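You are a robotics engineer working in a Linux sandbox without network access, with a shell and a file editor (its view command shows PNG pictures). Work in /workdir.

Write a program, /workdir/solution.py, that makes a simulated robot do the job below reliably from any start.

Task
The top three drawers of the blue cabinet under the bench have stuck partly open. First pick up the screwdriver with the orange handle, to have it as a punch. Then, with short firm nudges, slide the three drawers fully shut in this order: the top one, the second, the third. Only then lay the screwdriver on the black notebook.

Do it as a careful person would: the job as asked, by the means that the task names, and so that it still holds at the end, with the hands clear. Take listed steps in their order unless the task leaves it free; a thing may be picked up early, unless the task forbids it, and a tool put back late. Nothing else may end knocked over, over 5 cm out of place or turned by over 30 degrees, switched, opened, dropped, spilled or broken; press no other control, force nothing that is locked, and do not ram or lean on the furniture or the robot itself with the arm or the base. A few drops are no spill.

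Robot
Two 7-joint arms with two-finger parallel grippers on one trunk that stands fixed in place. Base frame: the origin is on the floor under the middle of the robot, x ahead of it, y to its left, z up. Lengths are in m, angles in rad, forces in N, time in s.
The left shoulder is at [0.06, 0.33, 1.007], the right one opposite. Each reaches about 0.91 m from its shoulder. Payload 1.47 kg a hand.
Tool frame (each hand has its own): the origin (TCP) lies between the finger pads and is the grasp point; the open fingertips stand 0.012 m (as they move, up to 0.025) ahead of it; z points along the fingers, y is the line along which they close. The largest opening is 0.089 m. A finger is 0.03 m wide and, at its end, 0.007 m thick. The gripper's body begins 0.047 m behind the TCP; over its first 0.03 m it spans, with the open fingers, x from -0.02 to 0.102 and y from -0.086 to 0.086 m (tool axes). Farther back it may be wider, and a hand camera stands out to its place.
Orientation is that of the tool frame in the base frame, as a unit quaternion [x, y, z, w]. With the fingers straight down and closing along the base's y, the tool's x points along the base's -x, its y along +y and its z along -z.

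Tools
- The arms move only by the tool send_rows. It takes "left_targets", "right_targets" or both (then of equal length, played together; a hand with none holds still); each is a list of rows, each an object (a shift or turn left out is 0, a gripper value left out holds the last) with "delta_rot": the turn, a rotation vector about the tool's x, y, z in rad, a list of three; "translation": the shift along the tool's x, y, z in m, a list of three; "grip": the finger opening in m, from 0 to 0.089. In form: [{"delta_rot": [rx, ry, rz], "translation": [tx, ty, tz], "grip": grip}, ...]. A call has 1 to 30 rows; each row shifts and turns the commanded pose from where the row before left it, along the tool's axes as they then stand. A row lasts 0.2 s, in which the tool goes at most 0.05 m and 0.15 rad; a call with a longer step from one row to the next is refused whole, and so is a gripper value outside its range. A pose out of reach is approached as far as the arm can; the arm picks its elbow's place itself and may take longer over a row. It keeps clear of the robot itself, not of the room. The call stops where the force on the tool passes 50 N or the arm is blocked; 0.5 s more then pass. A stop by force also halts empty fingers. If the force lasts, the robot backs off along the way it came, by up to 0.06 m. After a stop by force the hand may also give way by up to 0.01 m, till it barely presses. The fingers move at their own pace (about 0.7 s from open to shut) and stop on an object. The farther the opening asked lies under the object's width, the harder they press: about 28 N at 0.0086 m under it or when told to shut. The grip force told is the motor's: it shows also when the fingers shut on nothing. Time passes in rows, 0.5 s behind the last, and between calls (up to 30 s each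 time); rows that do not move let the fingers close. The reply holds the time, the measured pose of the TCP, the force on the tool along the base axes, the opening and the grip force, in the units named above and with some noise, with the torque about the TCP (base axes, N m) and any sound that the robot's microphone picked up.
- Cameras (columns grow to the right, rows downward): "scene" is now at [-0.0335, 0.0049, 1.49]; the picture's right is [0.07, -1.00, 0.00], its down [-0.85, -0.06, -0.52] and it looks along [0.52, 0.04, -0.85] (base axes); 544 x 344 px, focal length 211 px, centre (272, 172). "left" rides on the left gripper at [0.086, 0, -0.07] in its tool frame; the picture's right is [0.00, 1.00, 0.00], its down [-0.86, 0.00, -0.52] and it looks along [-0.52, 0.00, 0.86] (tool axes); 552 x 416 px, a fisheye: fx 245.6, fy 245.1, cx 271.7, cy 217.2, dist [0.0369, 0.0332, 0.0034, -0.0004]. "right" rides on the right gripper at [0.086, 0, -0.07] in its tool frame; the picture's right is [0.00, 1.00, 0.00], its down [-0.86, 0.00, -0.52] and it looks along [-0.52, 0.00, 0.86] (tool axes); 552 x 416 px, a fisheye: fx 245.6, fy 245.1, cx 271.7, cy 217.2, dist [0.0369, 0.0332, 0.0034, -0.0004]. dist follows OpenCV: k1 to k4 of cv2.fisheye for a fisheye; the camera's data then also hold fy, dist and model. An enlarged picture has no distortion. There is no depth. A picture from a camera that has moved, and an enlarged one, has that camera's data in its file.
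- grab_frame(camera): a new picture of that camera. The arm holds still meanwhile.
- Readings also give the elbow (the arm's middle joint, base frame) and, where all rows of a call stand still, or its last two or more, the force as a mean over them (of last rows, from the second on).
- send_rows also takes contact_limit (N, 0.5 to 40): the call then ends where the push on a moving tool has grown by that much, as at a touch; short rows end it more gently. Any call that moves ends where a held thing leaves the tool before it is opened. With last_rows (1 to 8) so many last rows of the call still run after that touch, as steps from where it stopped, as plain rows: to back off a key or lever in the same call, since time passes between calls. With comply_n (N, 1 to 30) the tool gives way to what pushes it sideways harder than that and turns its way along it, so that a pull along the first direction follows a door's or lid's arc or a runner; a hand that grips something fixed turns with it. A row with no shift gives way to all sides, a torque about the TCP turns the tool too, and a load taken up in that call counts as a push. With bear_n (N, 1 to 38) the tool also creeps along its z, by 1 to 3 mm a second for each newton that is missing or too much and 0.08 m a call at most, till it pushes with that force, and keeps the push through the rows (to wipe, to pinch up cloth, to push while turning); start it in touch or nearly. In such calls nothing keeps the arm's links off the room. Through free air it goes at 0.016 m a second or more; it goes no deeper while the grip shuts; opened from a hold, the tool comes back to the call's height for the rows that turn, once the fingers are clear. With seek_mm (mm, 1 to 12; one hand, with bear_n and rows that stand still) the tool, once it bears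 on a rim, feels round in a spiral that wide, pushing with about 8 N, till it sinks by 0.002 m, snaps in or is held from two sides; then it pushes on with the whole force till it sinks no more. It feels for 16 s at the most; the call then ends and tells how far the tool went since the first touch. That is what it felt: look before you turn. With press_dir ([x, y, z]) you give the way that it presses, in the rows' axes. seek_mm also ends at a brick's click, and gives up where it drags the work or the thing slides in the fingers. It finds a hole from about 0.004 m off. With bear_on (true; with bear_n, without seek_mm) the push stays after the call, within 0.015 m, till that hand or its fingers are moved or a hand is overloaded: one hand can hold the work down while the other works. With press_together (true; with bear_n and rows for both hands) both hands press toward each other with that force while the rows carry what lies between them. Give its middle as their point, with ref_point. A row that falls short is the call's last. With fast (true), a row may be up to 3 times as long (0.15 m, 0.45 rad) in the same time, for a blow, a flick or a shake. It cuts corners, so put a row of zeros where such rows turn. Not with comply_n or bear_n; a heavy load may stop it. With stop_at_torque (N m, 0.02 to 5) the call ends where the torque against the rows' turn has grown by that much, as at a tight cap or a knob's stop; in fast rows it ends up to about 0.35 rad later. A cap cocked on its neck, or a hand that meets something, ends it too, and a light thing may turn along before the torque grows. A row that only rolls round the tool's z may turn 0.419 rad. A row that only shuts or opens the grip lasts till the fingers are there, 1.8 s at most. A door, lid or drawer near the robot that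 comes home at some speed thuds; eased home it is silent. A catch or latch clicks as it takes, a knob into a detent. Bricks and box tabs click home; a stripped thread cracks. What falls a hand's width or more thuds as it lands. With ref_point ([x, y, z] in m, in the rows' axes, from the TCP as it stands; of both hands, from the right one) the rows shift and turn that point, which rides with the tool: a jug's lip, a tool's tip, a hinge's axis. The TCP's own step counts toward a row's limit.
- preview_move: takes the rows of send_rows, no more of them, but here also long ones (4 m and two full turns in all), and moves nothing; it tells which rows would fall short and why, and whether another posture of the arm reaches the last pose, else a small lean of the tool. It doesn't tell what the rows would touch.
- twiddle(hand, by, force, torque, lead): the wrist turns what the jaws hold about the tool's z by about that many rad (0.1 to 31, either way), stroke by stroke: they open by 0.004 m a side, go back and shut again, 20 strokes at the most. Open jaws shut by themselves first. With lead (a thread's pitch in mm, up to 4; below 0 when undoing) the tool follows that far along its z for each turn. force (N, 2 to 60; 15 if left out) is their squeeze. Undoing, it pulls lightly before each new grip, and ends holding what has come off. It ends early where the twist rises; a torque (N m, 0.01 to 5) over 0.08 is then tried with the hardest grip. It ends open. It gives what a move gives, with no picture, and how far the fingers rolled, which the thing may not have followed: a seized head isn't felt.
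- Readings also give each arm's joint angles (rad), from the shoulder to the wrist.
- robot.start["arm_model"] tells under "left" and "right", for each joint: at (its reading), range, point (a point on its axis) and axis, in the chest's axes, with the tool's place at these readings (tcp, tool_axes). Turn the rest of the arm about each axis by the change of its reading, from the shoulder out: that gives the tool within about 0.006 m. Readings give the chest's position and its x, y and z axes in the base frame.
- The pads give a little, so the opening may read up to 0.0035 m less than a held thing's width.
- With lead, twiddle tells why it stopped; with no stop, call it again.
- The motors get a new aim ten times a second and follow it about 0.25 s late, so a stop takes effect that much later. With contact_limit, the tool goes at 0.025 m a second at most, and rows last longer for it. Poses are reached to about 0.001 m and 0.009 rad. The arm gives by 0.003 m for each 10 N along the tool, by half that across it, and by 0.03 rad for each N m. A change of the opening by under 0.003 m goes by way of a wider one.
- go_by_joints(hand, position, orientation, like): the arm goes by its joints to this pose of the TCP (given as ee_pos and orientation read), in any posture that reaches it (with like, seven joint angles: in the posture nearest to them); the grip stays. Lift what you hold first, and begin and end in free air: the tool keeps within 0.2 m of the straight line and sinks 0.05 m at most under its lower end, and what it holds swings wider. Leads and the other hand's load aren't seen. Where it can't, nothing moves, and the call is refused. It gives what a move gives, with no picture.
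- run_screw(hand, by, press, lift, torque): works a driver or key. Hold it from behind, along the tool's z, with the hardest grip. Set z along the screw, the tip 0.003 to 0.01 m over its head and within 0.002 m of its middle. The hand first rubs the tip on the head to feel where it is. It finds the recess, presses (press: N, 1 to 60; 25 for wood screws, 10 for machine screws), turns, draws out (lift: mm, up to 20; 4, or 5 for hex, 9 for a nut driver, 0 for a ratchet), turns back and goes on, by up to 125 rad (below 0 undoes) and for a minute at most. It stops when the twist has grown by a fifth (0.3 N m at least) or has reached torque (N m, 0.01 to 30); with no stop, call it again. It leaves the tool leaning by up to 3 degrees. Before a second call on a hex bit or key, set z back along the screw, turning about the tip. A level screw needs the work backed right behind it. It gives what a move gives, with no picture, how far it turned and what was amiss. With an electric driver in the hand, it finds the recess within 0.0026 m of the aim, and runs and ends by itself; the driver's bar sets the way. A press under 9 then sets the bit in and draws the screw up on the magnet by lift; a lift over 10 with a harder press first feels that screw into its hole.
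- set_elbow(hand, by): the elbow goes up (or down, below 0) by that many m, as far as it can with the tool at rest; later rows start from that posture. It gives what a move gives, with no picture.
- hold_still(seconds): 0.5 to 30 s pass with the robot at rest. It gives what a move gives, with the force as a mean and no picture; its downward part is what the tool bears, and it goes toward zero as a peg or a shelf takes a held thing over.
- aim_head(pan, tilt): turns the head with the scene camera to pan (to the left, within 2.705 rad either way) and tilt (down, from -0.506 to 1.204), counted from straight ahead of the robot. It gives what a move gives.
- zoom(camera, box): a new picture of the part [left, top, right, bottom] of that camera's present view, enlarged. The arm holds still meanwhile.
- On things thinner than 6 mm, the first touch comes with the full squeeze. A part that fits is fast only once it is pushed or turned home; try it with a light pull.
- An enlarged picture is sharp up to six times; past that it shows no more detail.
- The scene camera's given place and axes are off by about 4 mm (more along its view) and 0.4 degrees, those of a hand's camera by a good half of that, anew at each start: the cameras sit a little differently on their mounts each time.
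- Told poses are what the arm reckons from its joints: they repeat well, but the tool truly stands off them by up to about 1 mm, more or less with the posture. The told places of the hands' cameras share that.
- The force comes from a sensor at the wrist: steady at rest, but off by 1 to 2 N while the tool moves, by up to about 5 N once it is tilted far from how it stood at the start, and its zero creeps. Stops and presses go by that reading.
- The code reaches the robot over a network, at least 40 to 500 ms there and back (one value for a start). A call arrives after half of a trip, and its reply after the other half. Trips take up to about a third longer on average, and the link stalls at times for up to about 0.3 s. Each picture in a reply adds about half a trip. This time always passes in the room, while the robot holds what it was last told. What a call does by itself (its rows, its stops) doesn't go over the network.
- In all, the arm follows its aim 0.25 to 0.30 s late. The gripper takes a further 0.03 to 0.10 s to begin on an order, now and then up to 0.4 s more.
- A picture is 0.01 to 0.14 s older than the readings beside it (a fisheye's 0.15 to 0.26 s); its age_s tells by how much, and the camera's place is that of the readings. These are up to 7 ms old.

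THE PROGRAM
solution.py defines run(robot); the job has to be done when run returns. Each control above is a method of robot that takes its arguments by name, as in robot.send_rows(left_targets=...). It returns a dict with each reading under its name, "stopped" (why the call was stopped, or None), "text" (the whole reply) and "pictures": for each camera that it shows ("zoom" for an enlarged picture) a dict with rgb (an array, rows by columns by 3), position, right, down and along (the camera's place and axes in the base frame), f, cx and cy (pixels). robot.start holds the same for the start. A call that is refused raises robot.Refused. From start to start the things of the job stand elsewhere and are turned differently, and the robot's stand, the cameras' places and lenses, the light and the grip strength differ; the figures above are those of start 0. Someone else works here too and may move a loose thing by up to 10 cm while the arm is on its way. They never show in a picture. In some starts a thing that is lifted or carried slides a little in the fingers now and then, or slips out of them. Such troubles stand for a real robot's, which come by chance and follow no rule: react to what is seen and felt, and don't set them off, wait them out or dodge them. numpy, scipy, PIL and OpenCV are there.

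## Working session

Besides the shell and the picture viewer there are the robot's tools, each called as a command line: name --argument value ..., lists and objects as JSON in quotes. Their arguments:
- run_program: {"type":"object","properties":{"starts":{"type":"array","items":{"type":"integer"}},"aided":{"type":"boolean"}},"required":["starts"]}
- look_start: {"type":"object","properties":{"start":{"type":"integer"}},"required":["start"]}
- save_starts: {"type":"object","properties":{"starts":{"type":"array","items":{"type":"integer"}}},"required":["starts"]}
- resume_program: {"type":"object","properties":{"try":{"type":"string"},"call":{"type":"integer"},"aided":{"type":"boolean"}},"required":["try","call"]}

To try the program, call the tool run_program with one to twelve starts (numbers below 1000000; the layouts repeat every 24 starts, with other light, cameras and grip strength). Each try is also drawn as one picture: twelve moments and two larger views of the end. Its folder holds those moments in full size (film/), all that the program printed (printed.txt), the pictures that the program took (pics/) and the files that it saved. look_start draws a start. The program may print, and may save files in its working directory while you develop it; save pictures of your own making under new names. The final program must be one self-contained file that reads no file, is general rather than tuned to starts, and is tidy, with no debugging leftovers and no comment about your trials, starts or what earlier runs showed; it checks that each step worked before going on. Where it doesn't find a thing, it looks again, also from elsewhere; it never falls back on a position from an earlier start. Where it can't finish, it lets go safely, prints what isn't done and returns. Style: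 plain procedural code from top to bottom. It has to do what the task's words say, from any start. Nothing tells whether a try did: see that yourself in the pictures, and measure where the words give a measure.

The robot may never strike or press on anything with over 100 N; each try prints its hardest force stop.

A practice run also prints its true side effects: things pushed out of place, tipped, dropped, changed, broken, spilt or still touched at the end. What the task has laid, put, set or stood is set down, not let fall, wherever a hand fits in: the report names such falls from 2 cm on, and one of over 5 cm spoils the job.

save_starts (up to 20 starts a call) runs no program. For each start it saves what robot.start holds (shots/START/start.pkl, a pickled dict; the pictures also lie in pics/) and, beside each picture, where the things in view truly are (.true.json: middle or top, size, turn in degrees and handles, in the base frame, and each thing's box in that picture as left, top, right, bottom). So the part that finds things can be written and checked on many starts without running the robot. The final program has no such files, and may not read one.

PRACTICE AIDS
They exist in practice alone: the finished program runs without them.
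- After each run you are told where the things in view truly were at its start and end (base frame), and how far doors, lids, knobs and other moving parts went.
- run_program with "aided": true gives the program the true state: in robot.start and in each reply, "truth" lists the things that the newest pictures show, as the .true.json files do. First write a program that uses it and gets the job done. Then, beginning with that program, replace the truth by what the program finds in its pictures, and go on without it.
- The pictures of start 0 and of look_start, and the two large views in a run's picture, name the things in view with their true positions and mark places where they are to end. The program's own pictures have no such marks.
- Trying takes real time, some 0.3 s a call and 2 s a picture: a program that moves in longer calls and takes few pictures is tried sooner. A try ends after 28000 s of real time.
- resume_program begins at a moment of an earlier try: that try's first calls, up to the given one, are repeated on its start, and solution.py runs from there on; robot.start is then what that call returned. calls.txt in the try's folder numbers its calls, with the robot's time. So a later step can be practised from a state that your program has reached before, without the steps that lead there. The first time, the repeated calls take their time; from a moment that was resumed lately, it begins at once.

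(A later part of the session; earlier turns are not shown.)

View /workdir/sheet0.png

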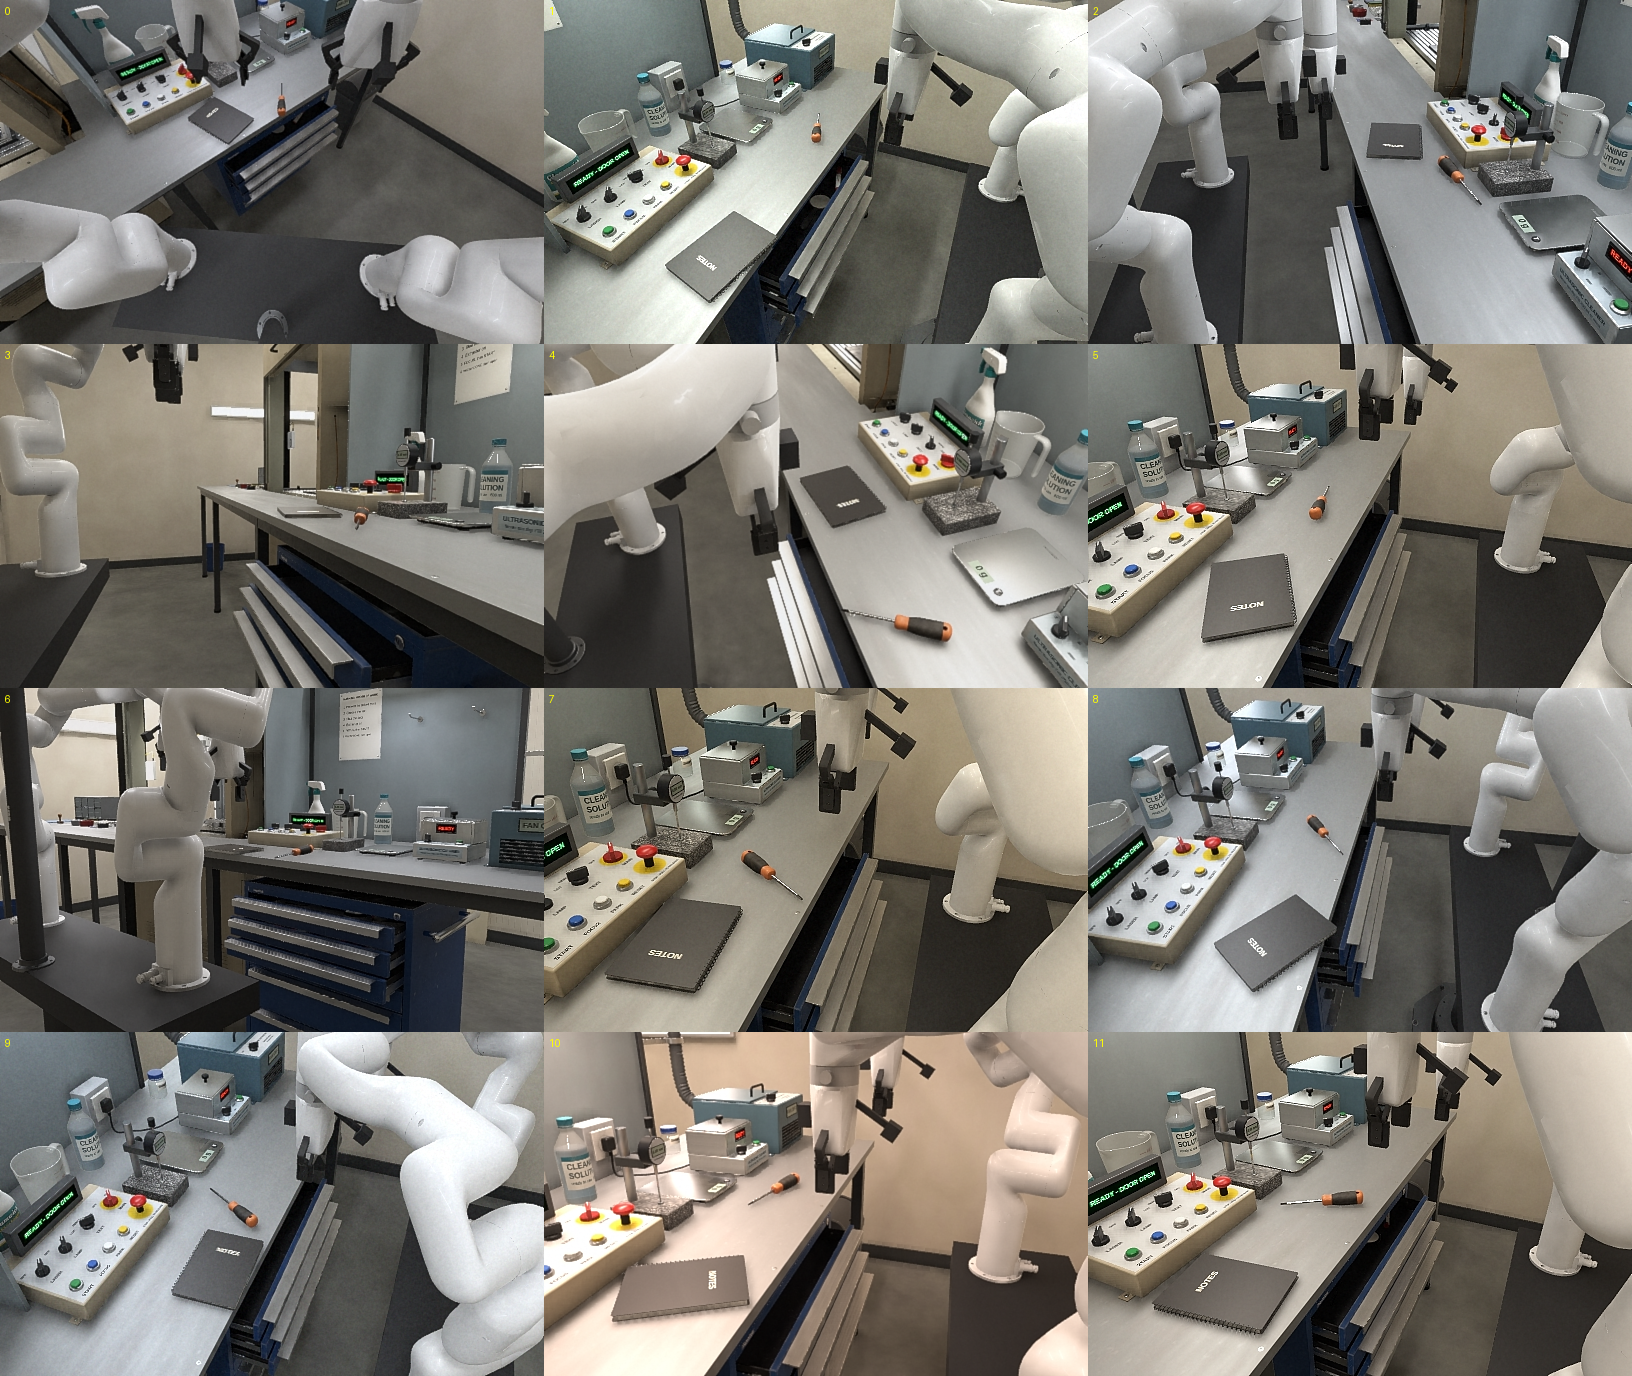

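View /workdir/sheet1.png

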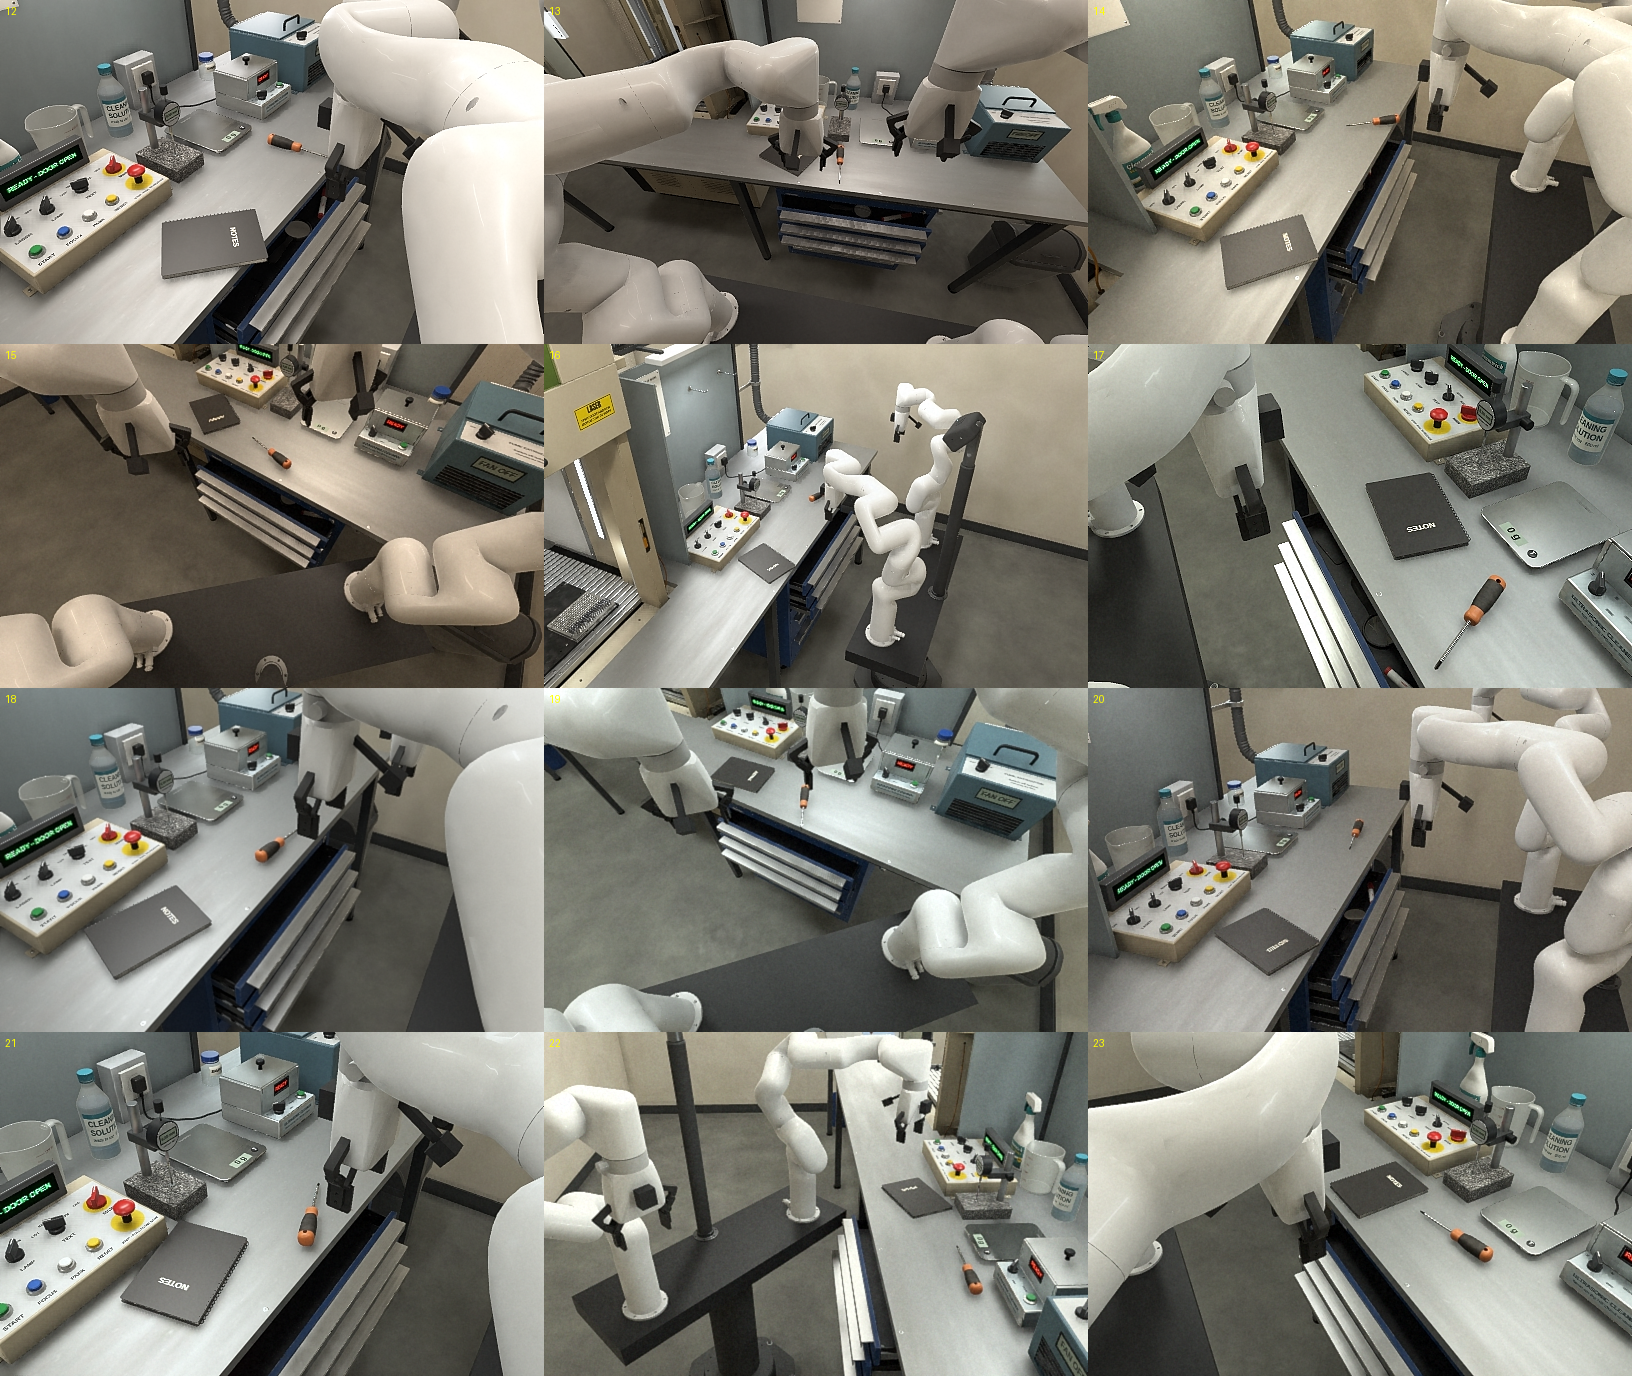

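```bash
cd /workdir; cat > summ2.py <<'E'
import pickle,json,numpy as np
from PIL import Image, ImageDraw
for k in range(4):
    W=Image.new('RGB',(552*4,416*3))
    for i in range(6):
        s=k*6+i
        d=pickle.load(open(f'shots/{s}/start.pkl','rb'))
        for j,c in enumerate(('right','left')):
            p=d['pictures'][c]
            im=Image.fromarray(p['rgb']).resize((552,416)); ImageDraw.Draw(im).text((5,5),f'{s} {c}',fill='yellow')
            W.paste(im,(552*((i%2)*2+j),416*(i//2)))
        for c,p in d['pictures'].items():
            print(s,c,p['rgb'].shape,p['position'],p['along'],p['f'],p.get('model'),p.get('dist'))
    W.save(f'hs{k}.png')
E
python3 summ2.py; python3 -c "
import pickle
for s in range(24):
    d=pickle.load(open(f'/workdir/shots/{s}/start.pkl','rb')); print(s,d['left_joint angles'],d['right_joint angles'],d['left_orientation'],d['right_orientation'],d['left_finger_gap'])"
```

```text
0 scene (344, 544, 3) [-0.0335  0.0049  1.49  ] [ 0.5175  0.0376 -0.8549] 210.9 None None
0 right (416, 552, 3) [ 0.28   -0.1373  1.2824] [ 0.5186  0.0021 -0.8551] 245.6 fisheye [ 0.0369  0.0332  0.0034 -0.0004]
0 left (416, 552, 3) [0.2775 0.1452 1.2855] [ 0.5179  0.0016 -0.8554] 245.6 fisheye [ 0.0369  0.0332  0.0034 -0.0004]
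1 scene (344, 544, 3) [0.2474 0.7598 1.5398] [ 0.338  -0.7072 -0.6209] 343.9 None None
1 right (416, 552, 3) [ 0.2774 -0.59    1.185 ] [ 5.161e-01  3.000e-04 -8.564e-01] 245.6 fisheye [ 0.0369  0.0332  0.0034 -0.0004]
1 left (416, 552, 3) [0.2608 0.1817 1.2794] [ 0.5171 -0.0023 -0.856 ] 245.6 fisheye [ 0.0369  0.0332  0.0034 -0.0004]
2 scene (344, 544, 3) [ 0.2913 -1.0325  1.5249] [ 0.1477  0.8492 -0.5069] 472.6 None None
2 right (416, 552, 3) [ 0.2141 -0.2517  1.2511] [ 5.160e-01  4.000e-04 -8.566e-01] 245.6 fisheye [ 0.0369  0.0332  0.0034 -0.0004]
2 left (416, 552, 3) [0.3056 0.026  1.1574] [ 5.178e-01 -7.000e-04 -8.555e-01] 245.6 fisheye [ 0.0369  0.0332  0.0034 -0.0004]
3 scene (344, 544, 3) [ 0.3572 -0.7641  1.0155] [ 0.2843  0.952  -0.1132] 352.8 None None
3 right (416, 552, 3) [ 0.2697 -0.1629  1.2209] [ 5.163e-01  1.000e-04 -8.564e-01] 245.6 fisheye [ 0.0369  0.0332  0.0034 -0.0004]
3 left (416, 552, 3) [0.2925 0.1033 1.2689] [ 5.158e-01  1.000e-04 -8.567e-01] 245.6 fisheye [ 0.0369  0.0332  0.0034 -0.0004]
4 scene (344, 544, 3) [ 0.2898 -0.5962  1.544 ] [ 0.2226  0.7129 -0.665 ] 393.2 None None
4 right (416, 552, 3) [ 0.25   -0.2005  1.2669] [ 5.172e-01 -1.000e-04 -8.559e-01] 245.6 fisheye [ 0.0369  0.0332  0.0034 -0.0004]
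4 left (416, 552, 3) [0.2948 0.0903 1.2856] [ 5.167e-01 -1.000e-04 -8.562e-01] 245.6 fisheye [ 0.0369  0.0332  0.0034 -0.0004]
5 scene (344, 544, 3) [0.2509 0.649  1.377 ] [ 0.2401 -0.8395 -0.4874] 379.6 None None
5 right (416, 552, 3) [ 0.308  -0.3858  1.1879] [ 0.5162 -0.0016 -0.8564] 245.6 fisheye [ 0.0369  0.0332  0.0034 -0.0004]
5 left (416, 552, 3) [0.3011 0.058  1.284 ] [ 0.5163 -0.0012 -0.8564] 245.6 fisheye [ 0.0369  0.0332  0.0034 -0.0004]
6 scene (344, 544, 3) [-0.5269 -1.105   1.1433] [ 0.7466  0.6496 -0.1437] 472.6 None None
6 right (416, 552, 3) [ 0.259  -0.187   1.1872] [ 5.164e-01 -2.000e-04 -8.563e-01] 245.6 fisheye [ 0.0369  0.0332  0.0034 -0.0004]
6 left (416, 552, 3) [0.2973 0.0843 1.2769] [ 0.5181 -0.0047 -0.8553] 245.6 fisheye [ 0.0369  0.0332  0.0034 -0.0004]
7 scene (344, 544, 3) [0.1608 0.6448 1.4005] [ 0.2595 -0.8257 -0.5008] 434.4 None None
7 right (416, 552, 3) [ 0.2951 -0.4003  1.1975] [ 5.164e-01 -1.000e-04 -8.563e-01] 245.6 fisheye [ 0.0369  0.0332  0.0034 -0.0004]
7 left (416, 552, 3) [0.2331 0.0262 1.2236] [ 5.169e-01 -7.000e-04 -8.561e-01] 245.6 fisheye [ 0.0369  0.0332  0.0034 -0.0004]
8 scene (344, 544, 3) [0.3217 0.7917 1.4913] [ 0.1313 -0.7797 -0.6122] 355.9 None None
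8 right (416, 552, 3) [ 0.2684 -0.1674  1.2318] [ 5.171e-01 -2.000e-04 -8.559e-01] 245.6 fisheye [ 0.0369  0.0332  0.0034 -0.0004]
8 left (416, 552, 3) [0.2922 0.1012 1.2351] [ 5.163e-01  3.000e-04 -8.564e-01] 245.6 fisheye [ 0.0369  0.0332  0.0034 -0.0004]
9 scene (344, 544, 3) [0.1915 0.8455 1.738 ] [ 0.2638 -0.7062 -0.657 ] 472.6 None None
9 right (416, 552, 3) [ 0.2455 -0.2092  1.2205] [ 5.170e-01 -7.000e-04 -8.559e-01] 245.6 fisheye [ 0.0369  0.0332  0.0034 -0.0004]
9 left (416, 552, 3) [0.2927 0.1032 1.2607] [ 5.185e-01 -1.000e-04 -8.550e-01] 245.6 fisheye [ 0.0369  0.0332  0.0034 -0.0004]
10 scene (344, 544, 3) [0.2186 0.7168 1.3239] [ 0.2683 -0.8829 -0.3853] 435.8 None None
10 right (416, 552, 3) [ 0.2772 -0.2888  1.212 ] [ 5.179e-01  2.000e-04 -8.554e-01] 245.6 fisheye [ 0.0369  0.0332  0.0034 -0.0004]
10 left (416, 552, 3) [0.3025 0.0534 1.1571] [ 0.5173  0.001  -0.8558] 245.6 fisheye [ 0.0369  0.0332  0.0034 -0.0004]
11 scene (344, 544, 3) [0.1718 0.6784 1.419 ] [ 0.3517 -0.7874 -0.5063] 416.9 None None
11 right (416, 552, 3) [ 0.2885 -0.2741  1.1937] [ 0.5179  0.0015 -0.8555] 245.6 fisheye [ 0.0369  0.0332  0.0034 -0.0004]
11 left (416, 552, 3) [0.2954 0.0918 1.2673] [ 5.177e-01  7.000e-04 -8.555e-01] 245.6 fisheye [ 0.0369  0.0332  0.0034 -0.0004]
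12 scene (344, 544, 3) [0.1485 0.524  1.5297] [ 0.4298 -0.6688 -0.6066] 393.4 None None
12 right (416, 552, 3) [ 0.2197 -0.2463  1.2594] [ 0.5156 -0.     -0.8569] 245.6 fisheye [ 0.0369  0.0332  0.0034 -0.0004]
12 left (416, 552, 3) [0.2328 0.0307 1.2086] [ 5.143e-01  6.000e-04 -8.577e-01] 245.6 fisheye [ 0.0369  0.0332  0.0034 -0.0004]
13 scene (344, 544, 3) [-0.0217  0.0144  1.5069] [ 0.6857  0.1222 -0.7175] 211.9 None None
13 right (416, 552, 3) [ 0.2756 -0.1513  1.2786] [ 5.169e-01 -3.000e-04 -8.561e-01] 245.6 fisheye [ 0.0369  0.0332  0.0034 -0.0004]
13 left (416, 552, 3) [0.2897 0.1129 1.1916] [ 0.5176  0.0022 -0.8557] 245.6 fisheye [ 0.0369  0.0332  0.0034 -0.0004]
14 scene (344, 544, 3) [0.304  0.7853 1.5622] [ 0.28   -0.7199 -0.6351] 334.3 None None
14 right (416, 552, 3) [ 0.238  -0.6319  1.196 ] [ 5.163e-01  6.000e-04 -8.564e-01] 245.6 fisheye [ 0.0369  0.0332  0.0034 -0.0004]
14 left (416, 552, 3) [0.2969 0.0841 1.2459] [ 0.5165 -0.     -0.8563] 245.6 fisheye [ 0.0369  0.0332  0.0034 -0.0004]
15 scene (344, 544, 3) [-0.0355 -0.0125  1.4888] [ 0.4962 -0.0931 -0.8632] 227.7 None None
15 right (416, 552, 3) [ 0.2486 -0.2043  1.2703] [ 0.5171  0.0009 -0.856 ] 245.6 fisheye [ 0.0369  0.0332  0.0034 -0.0004]
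15 left (416, 552, 3) [0.2702 0.1618 1.1874] [ 0.516   0.0036 -0.8566] 245.6 fisheye [ 0.0369  0.0332  0.0034 -0.0004]
16 scene (344, 544, 3) [-0.1958  1.5894  2.2839] [ 0.3309 -0.7331 -0.5942] 472.6 None None
16 right (416, 552, 3) [ 0.2223 -0.6433  1.2039] [ 0.5175 -0.0023 -0.8557] 245.6 fisheye [ 0.0369  0.0332  0.0034 -0.0004]
16 left (416, 552, 3) [0.2916 0.1053 1.1892] [ 5.176e-01 -6.000e-04 -8.556e-01] 245.6 fisheye [ 0.0369  0.0332  0.0034 -0.0004]
17 scene (344, 544, 3) [ 0.2609 -0.6612  1.5822] [ 0.2921  0.6419 -0.709 ] 472.6 None None
17 right (416, 552, 3) [ 0.2209 -0.2456  1.2732] [ 5.169e-01  4.000e-04 -8.560e-01] 245.6 fisheye [ 0.0369  0.0332  0.0034 -0.0004]
17 left (416, 552, 3) [0.2307 0.0478 1.2521] [ 0.5169  0.0011 -0.8561] 245.6 fisheye [ 0.0369  0.0332  0.0034 -0.0004]
18 scene (344, 544, 3) [0.1908 0.5642 1.508 ] [ 0.4057 -0.6769 -0.6142] 394.9 None None
18 right (416, 552, 3) [ 0.2514 -0.2008  1.212 ] [ 0.5163 -0.0009 -0.8564] 245.6 fisheye [ 0.0369  0.0332  0.0034 -0.0004]
18 left (416, 552, 3) [0.2946 0.0924 1.2698] [ 5.165e-01 -2.000e-04 -8.563e-01] 245.6 fisheye [ 0.0369  0.0332  0.0034 -0.0004]
19 scene (344, 544, 3) [-0.0333 -0.0201  1.4932] [ 0.5343 -0.1558 -0.8308] 236.4 None None
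19 right (416, 552, 3) [ 0.2679 -0.1697  1.255 ] [ 0.5146  0.     -0.8574] 245.6 fisheye [ 0.0369  0.0332  0.0034 -0.0004]
19 left (416, 552, 3) [0.2883 0.1148 1.1881] [ 5.168e-01 -7.000e-04 -8.561e-01] 245.6 fisheye [ 0.0369  0.0332  0.0034 -0.0004]
20 scene (344, 544, 3) [0.2312 1.0971 1.5793] [ 0.2549 -0.8518 -0.4578] 472.6 None None
20 right (416, 552, 3) [ 0.2283 -0.6403  1.2335] [ 5.174e-01  3.000e-04 -8.557e-01] 245.6 fisheye [ 0.0369  0.0332  0.0034 -0.0004]
20 left (416, 552, 3) [0.2948 0.0918 1.2045] [ 0.518   0.0011 -0.8554] 245.6 fisheye [ 0.0369  0.0332  0.0034 -0.0004]
21 scene (344, 544, 3) [0.2147 0.5089 1.5353] [ 0.4318 -0.6308 -0.6447] 461.2 None None
21 right (416, 552, 3) [ 0.2575 -0.1864  1.2555] [ 0.517   0.0016 -0.8561] 245.6 fisheye [ 0.0369  0.0332  0.0034 -0.0004]
21 left (416, 552, 3) [0.3008 0.0634 1.2523] [ 0.5161  0.     -0.8566] 245.6 fisheye [ 0.0369  0.0332  0.0034 -0.0004]
22 scene (344, 544, 3) [ 1.1125 -0.7315  1.7317] [-0.5733  0.6216 -0.5338] 472.6 None None
22 right (416, 552, 3) [ 0.2577 -0.404   1.2511] [ 0.5164 -0.0012 -0.8563] 245.6 fisheye [ 0.0369  0.0332  0.0034 -0.0004]
22 left (416, 552, 3) [0.3097 0.4704 1.1941] [ 0.5175 -0.0012 -0.8557] 245.6 fisheye [ 0.0369  0.0332  0.0034 -0.0004]
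23 scene (344, 544, 3) [ 0.2095 -0.5812  1.5114] [ 0.3816  0.6704 -0.6364] 394.9 None None
23 right (416, 552, 3) [ 0.2367 -0.2206  1.2458] [ 0.518   0.0031 -0.8554] 245.6 fisheye [ 0.0369  0.0332  0.0034 -0.0004]
23 left (416, 552, 3) [0.2961 0.0874 1.2031] [ 5.178e-01  6.000e-04 -8.555e-01] 245.6 fisheye [ 0.0369  0.0332  0.0034 -0.0004]
0 [0.902, -0.305, -0.264, 1.614, -0.082, 1.822, -2.51] [1.066, -0.305, -0.377, 1.606, -0.113, 1.817, -2.466] [-0.001, 1.0, 0.0, 0.0] [-0.001, 1.0, 0.001, 0.001] 0.0888
1 [1.171, -0.473, -0.443, 1.723, -0.204, 1.845, -2.428] [-0.698, -0.25, -0.009, 1.876, -0.002, 1.517, 2.436] [0.001, 1.0, -0.001, 0.0] [0.0, 1.0, 0.001, 0.0] 0.0887
2 [0.641, -0.099, 0.094, 1.808, 0.01, 1.433, -2.407] [1.176, -0.778, -0.419, 1.967, -0.304, 1.895, -2.374] [0.0, 1.0, 0.0, 0.0] [-0.001, 1.0, 0.0, -0.001] 0.0887
3 [0.799, -0.206, -0.15, 1.585, -0.031, 1.759, -2.494] [1.213, -0.497, -0.48, 1.911, -0.223, 1.677, -2.382] [0.0, 1.0, 0.0, 0.0] [0.0, 1.0, 0.0, 0.0] 0.0889
4 [0.705, -0.141, -0.056, 1.471, -0.007, 1.813, -2.494] [1.168, -0.56, -0.436, 1.812, -0.236, 1.84, -2.414] [0.0, 1.0, 0.0, 0.0] [0.0, 1.0, 0.0, 0.0] 0.0888
5 [0.501, -0.058, 0.182, 1.382, 0.01, 1.815, -2.456] [-1.077, -0.614, 0.614, 2.028, 0.339, 1.632, 2.609] [0.0, 1.0, 0.0, 0.0] [0.0, 1.0, 0.0, 0.0] 0.0888
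6 [0.604, -0.14, 0.044, 1.496, 0.005, 1.784, -2.501] [1.19, -0.616, -0.48, 2.08, -0.271, 1.62, -2.367] [0.004, 1.0, 0.0, 0.001] [0.0, 1.0, 0.0, 0.0] 0.0888
7 [0.522, -0.237, 0.284, 1.744, 0.066, 1.625, -2.339] [-1.086, -0.621, 0.571, 2.019, 0.321, 1.66, 2.566] [0.0, 1.0, 0.0, 0.0] [0.0, 1.0, 0.0, 0.0] 0.0888
8 [0.829, -0.243, -0.168, 1.723, -0.04, 1.658, -2.48] [1.168, -0.494, -0.447, 1.881, -0.209, 1.709, -2.405] [0.0, 1.0, 0.0, 0.0] [0.0, 1.0, -0.001, 0.0] 0.0888
9 [0.808, -0.216, -0.154, 1.62, -0.035, 1.737, -2.492] [1.194, -0.665, -0.463, 2.005, -0.283, 1.742, -2.37] [0.002, 1.0, 0.001, 0.0] [0.0, 1.0, 0.0, 0.0] 0.0888
10 [0.66, -0.166, 0.038, 1.878, 0.007, 1.429, -2.445] [1.312, -0.817, -0.646, 1.998, -0.469, 1.82, -2.429] [0.0, 1.0, 0.0, 0.0] [0.0, 1.0, 0.0, 0.0] 0.0888
11 [0.798, -0.175, -0.134, 1.56, -0.023, 1.754, -2.48] [1.335, -0.792, -0.682, 2.037, -0.473, 1.751, -2.416] [0.0, 1.0, 0.0, 0.0] [0.0, 1.0, 0.0, 0.0] 0.0888
12 [0.677, -0.253, 0.15, 1.81, 0.038, 1.583, -2.318] [1.136, -0.733, -0.403, 1.927, -0.281, 1.895, -2.403] [0.0, 1.0, 0.0, -0.001] [0.0, 1.0, 0.0, 0.0] 0.0887
13 [0.798, -0.311, -0.155, 1.909, -0.051, 1.541, -2.491] [1.237, -0.377, -0.492, 1.651, -0.18, 1.822, -2.412] [0.001, 1.0, 0.002, 0.001] [0.0, 1.0, 0.001, 0.0] 0.089
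14 [0.634, -0.183, 0.016, 1.635, 0.003, 1.689, -2.494] [-0.541, -0.251, -0.26, 1.836, -0.065, 1.55, 2.349] [0.0, 1.0, 0.0, 0.0] [-0.001, 1.0, 0.0, 0.0] 0.0887
15 [1.056, -0.492, -0.389, 2.035, -0.182, 1.571, -2.431] [1.227, -0.581, -0.464, 1.801, -0.258, 1.861, -2.388] [-0.001, 1.0, 0.002, -0.001] [-0.001, 1.0, 0.0, 0.0] 0.0887
16 [0.852, -0.297, -0.194, 1.904, -0.056, 1.529, -2.473] [-0.588, -0.25, -0.258, 1.81, -0.065, 1.571, 2.302] [0.0, 1.0, 0.0, 0.0] [0.0, 1.0, -0.001, 0.0] 0.0888
17 [0.756, -0.253, 0.063, 1.682, 0.016, 1.712, -2.323] [1.138, -0.705, -0.401, 1.868, -0.272, 1.925, -2.412] [0.0, 1.0, 0.001, 0.0] [0.0, 1.0, 0.0, 0.0] 0.0889
18 [0.632, -0.171, 0.005, 1.552, 0.0, 1.763, -2.505] [1.196, -0.649, -0.469, 2.023, -0.279, 1.709, -2.368] [0.0, 1.0, 0.0, 0.0] [0.0, 1.0, 0.0, 0.0] 0.0888
19 [0.934, -0.33, -0.267, 1.929, -0.086, 1.529, -2.459] [1.169, -0.466, -0.449, 1.792, -0.199, 1.773, -2.417] [0.0, 1.0, -0.001, 0.0] [0.0, 1.0, -0.001, -0.001] 0.0888
20 [0.754, -0.243, -0.094, 1.813, -0.024, 1.569, -2.482] [-0.672, -0.215, -0.18, 1.698, -0.038, 1.656, 2.292] [0.001, 1.0, 0.001, 0.0] [0.0, 1.0, 0.0, 0.0] 0.0888
21 [0.602, -0.122, 0.073, 1.553, 0.009, 1.71, -2.464] [1.222, -0.538, -0.471, 1.827, -0.241, 1.796, -2.389] [0.0, 1.0, 0.0, 0.0] [-0.001, 1.0, 0.0, 0.001] 0.0888
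22 [-1.251, -0.485, 0.621, 1.946, 0.276, 1.599, 2.464] [1.363, -1.023, -0.642, 1.831, -0.644, 2.124, -2.525] [0.0, 1.0, 0.0, 0.0] [0.0, 1.0, 0.0, -0.001] 0.0888
23 [0.775, -0.234, -0.108, 1.81, -0.026, 1.564, -2.471] [1.138, -0.66, -0.419, 1.936, -0.26, 1.812, -2.412] [0.0, 1.0, 0.0, 0.0] [-0.003, 1.0, 0.0, 0.001] 0.0888
```

View /workdir/hs0.png

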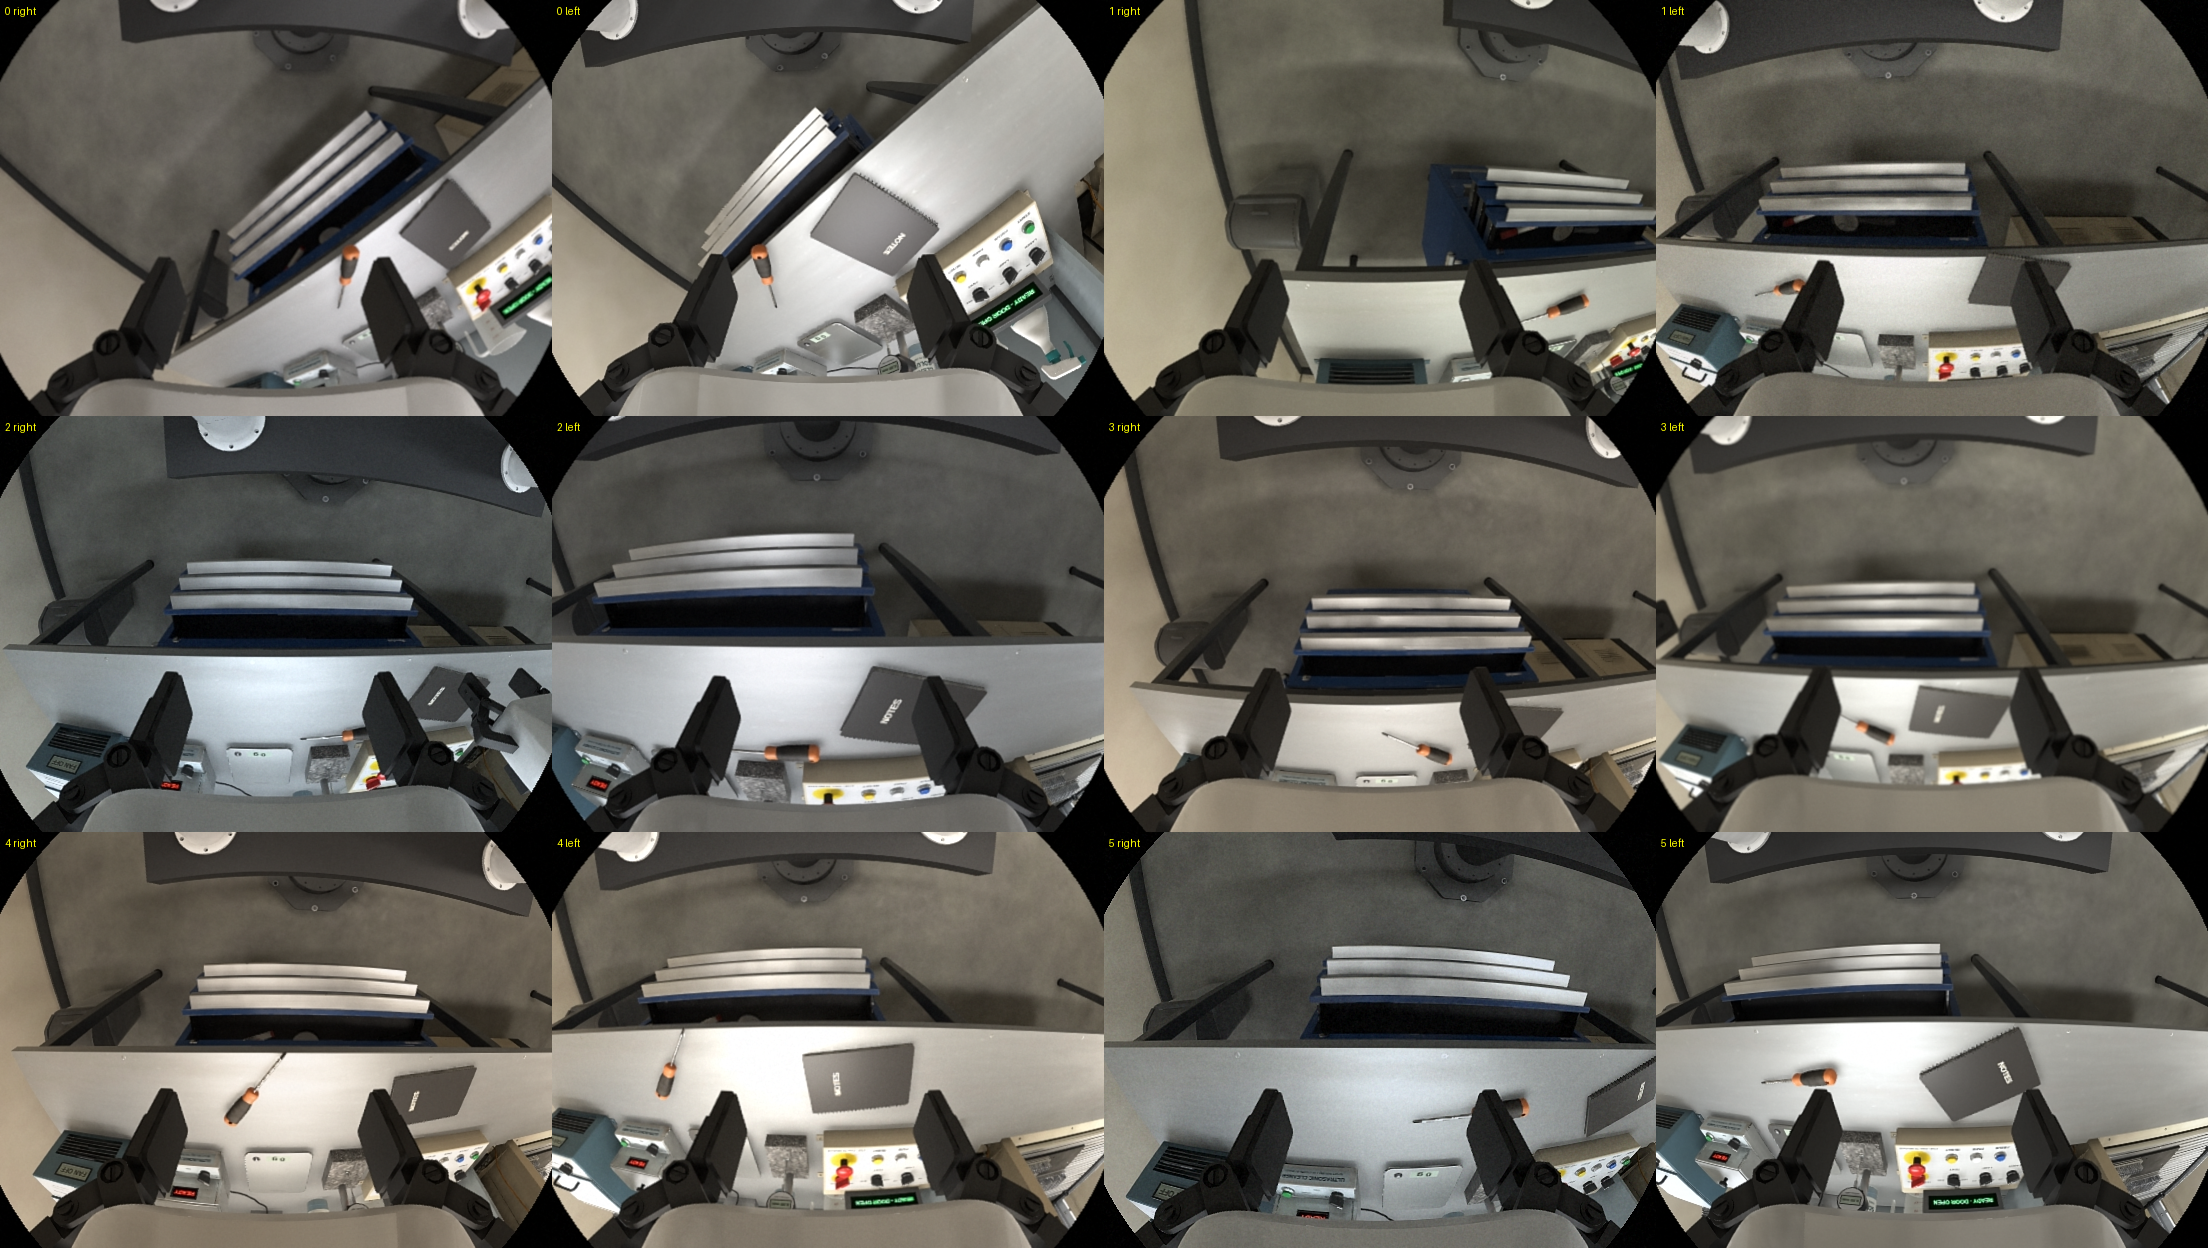

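```bash
cd /workdir; cat > solution.py <<'E'
import numpy as np
def run(robot):
    p=robot.start['pictures']['scene']
    pos=p['position']
    def z(box):
        r=robot.zoom(camera='scene',box=box); q=r['pictures']['zoom']; print(box,q['rgb'].shape,q['f'],q['cx'],q['cy'],q['position'],q['along'])
    if pos[2]<1.05:
        z([220,190,460,344]); z([90,0,230,80]); z([260,140,400,200])
    elif pos[0]<-0.4:
        z([210,170,480,344]); z([120,0,300,130]); z([260,140,360,190])
    elif pos[0]>1:
        z([20,100,160,240]); z([30,150,330,344]); z([320,190,440,280])
    else:
        z([230,0,420,140]); z([170,130,290,230]); z([220,150,380,344])
    r=robot.zoom(camera='right',box=[176,140,376,290]); q=r['pictures']['zoom']; print({k:v for k,v in q.items() if k!='rgb'},q['rgb'].shape)
    print(r['text'])
    print(dir(robot))
E
```

```text
(no output)
```

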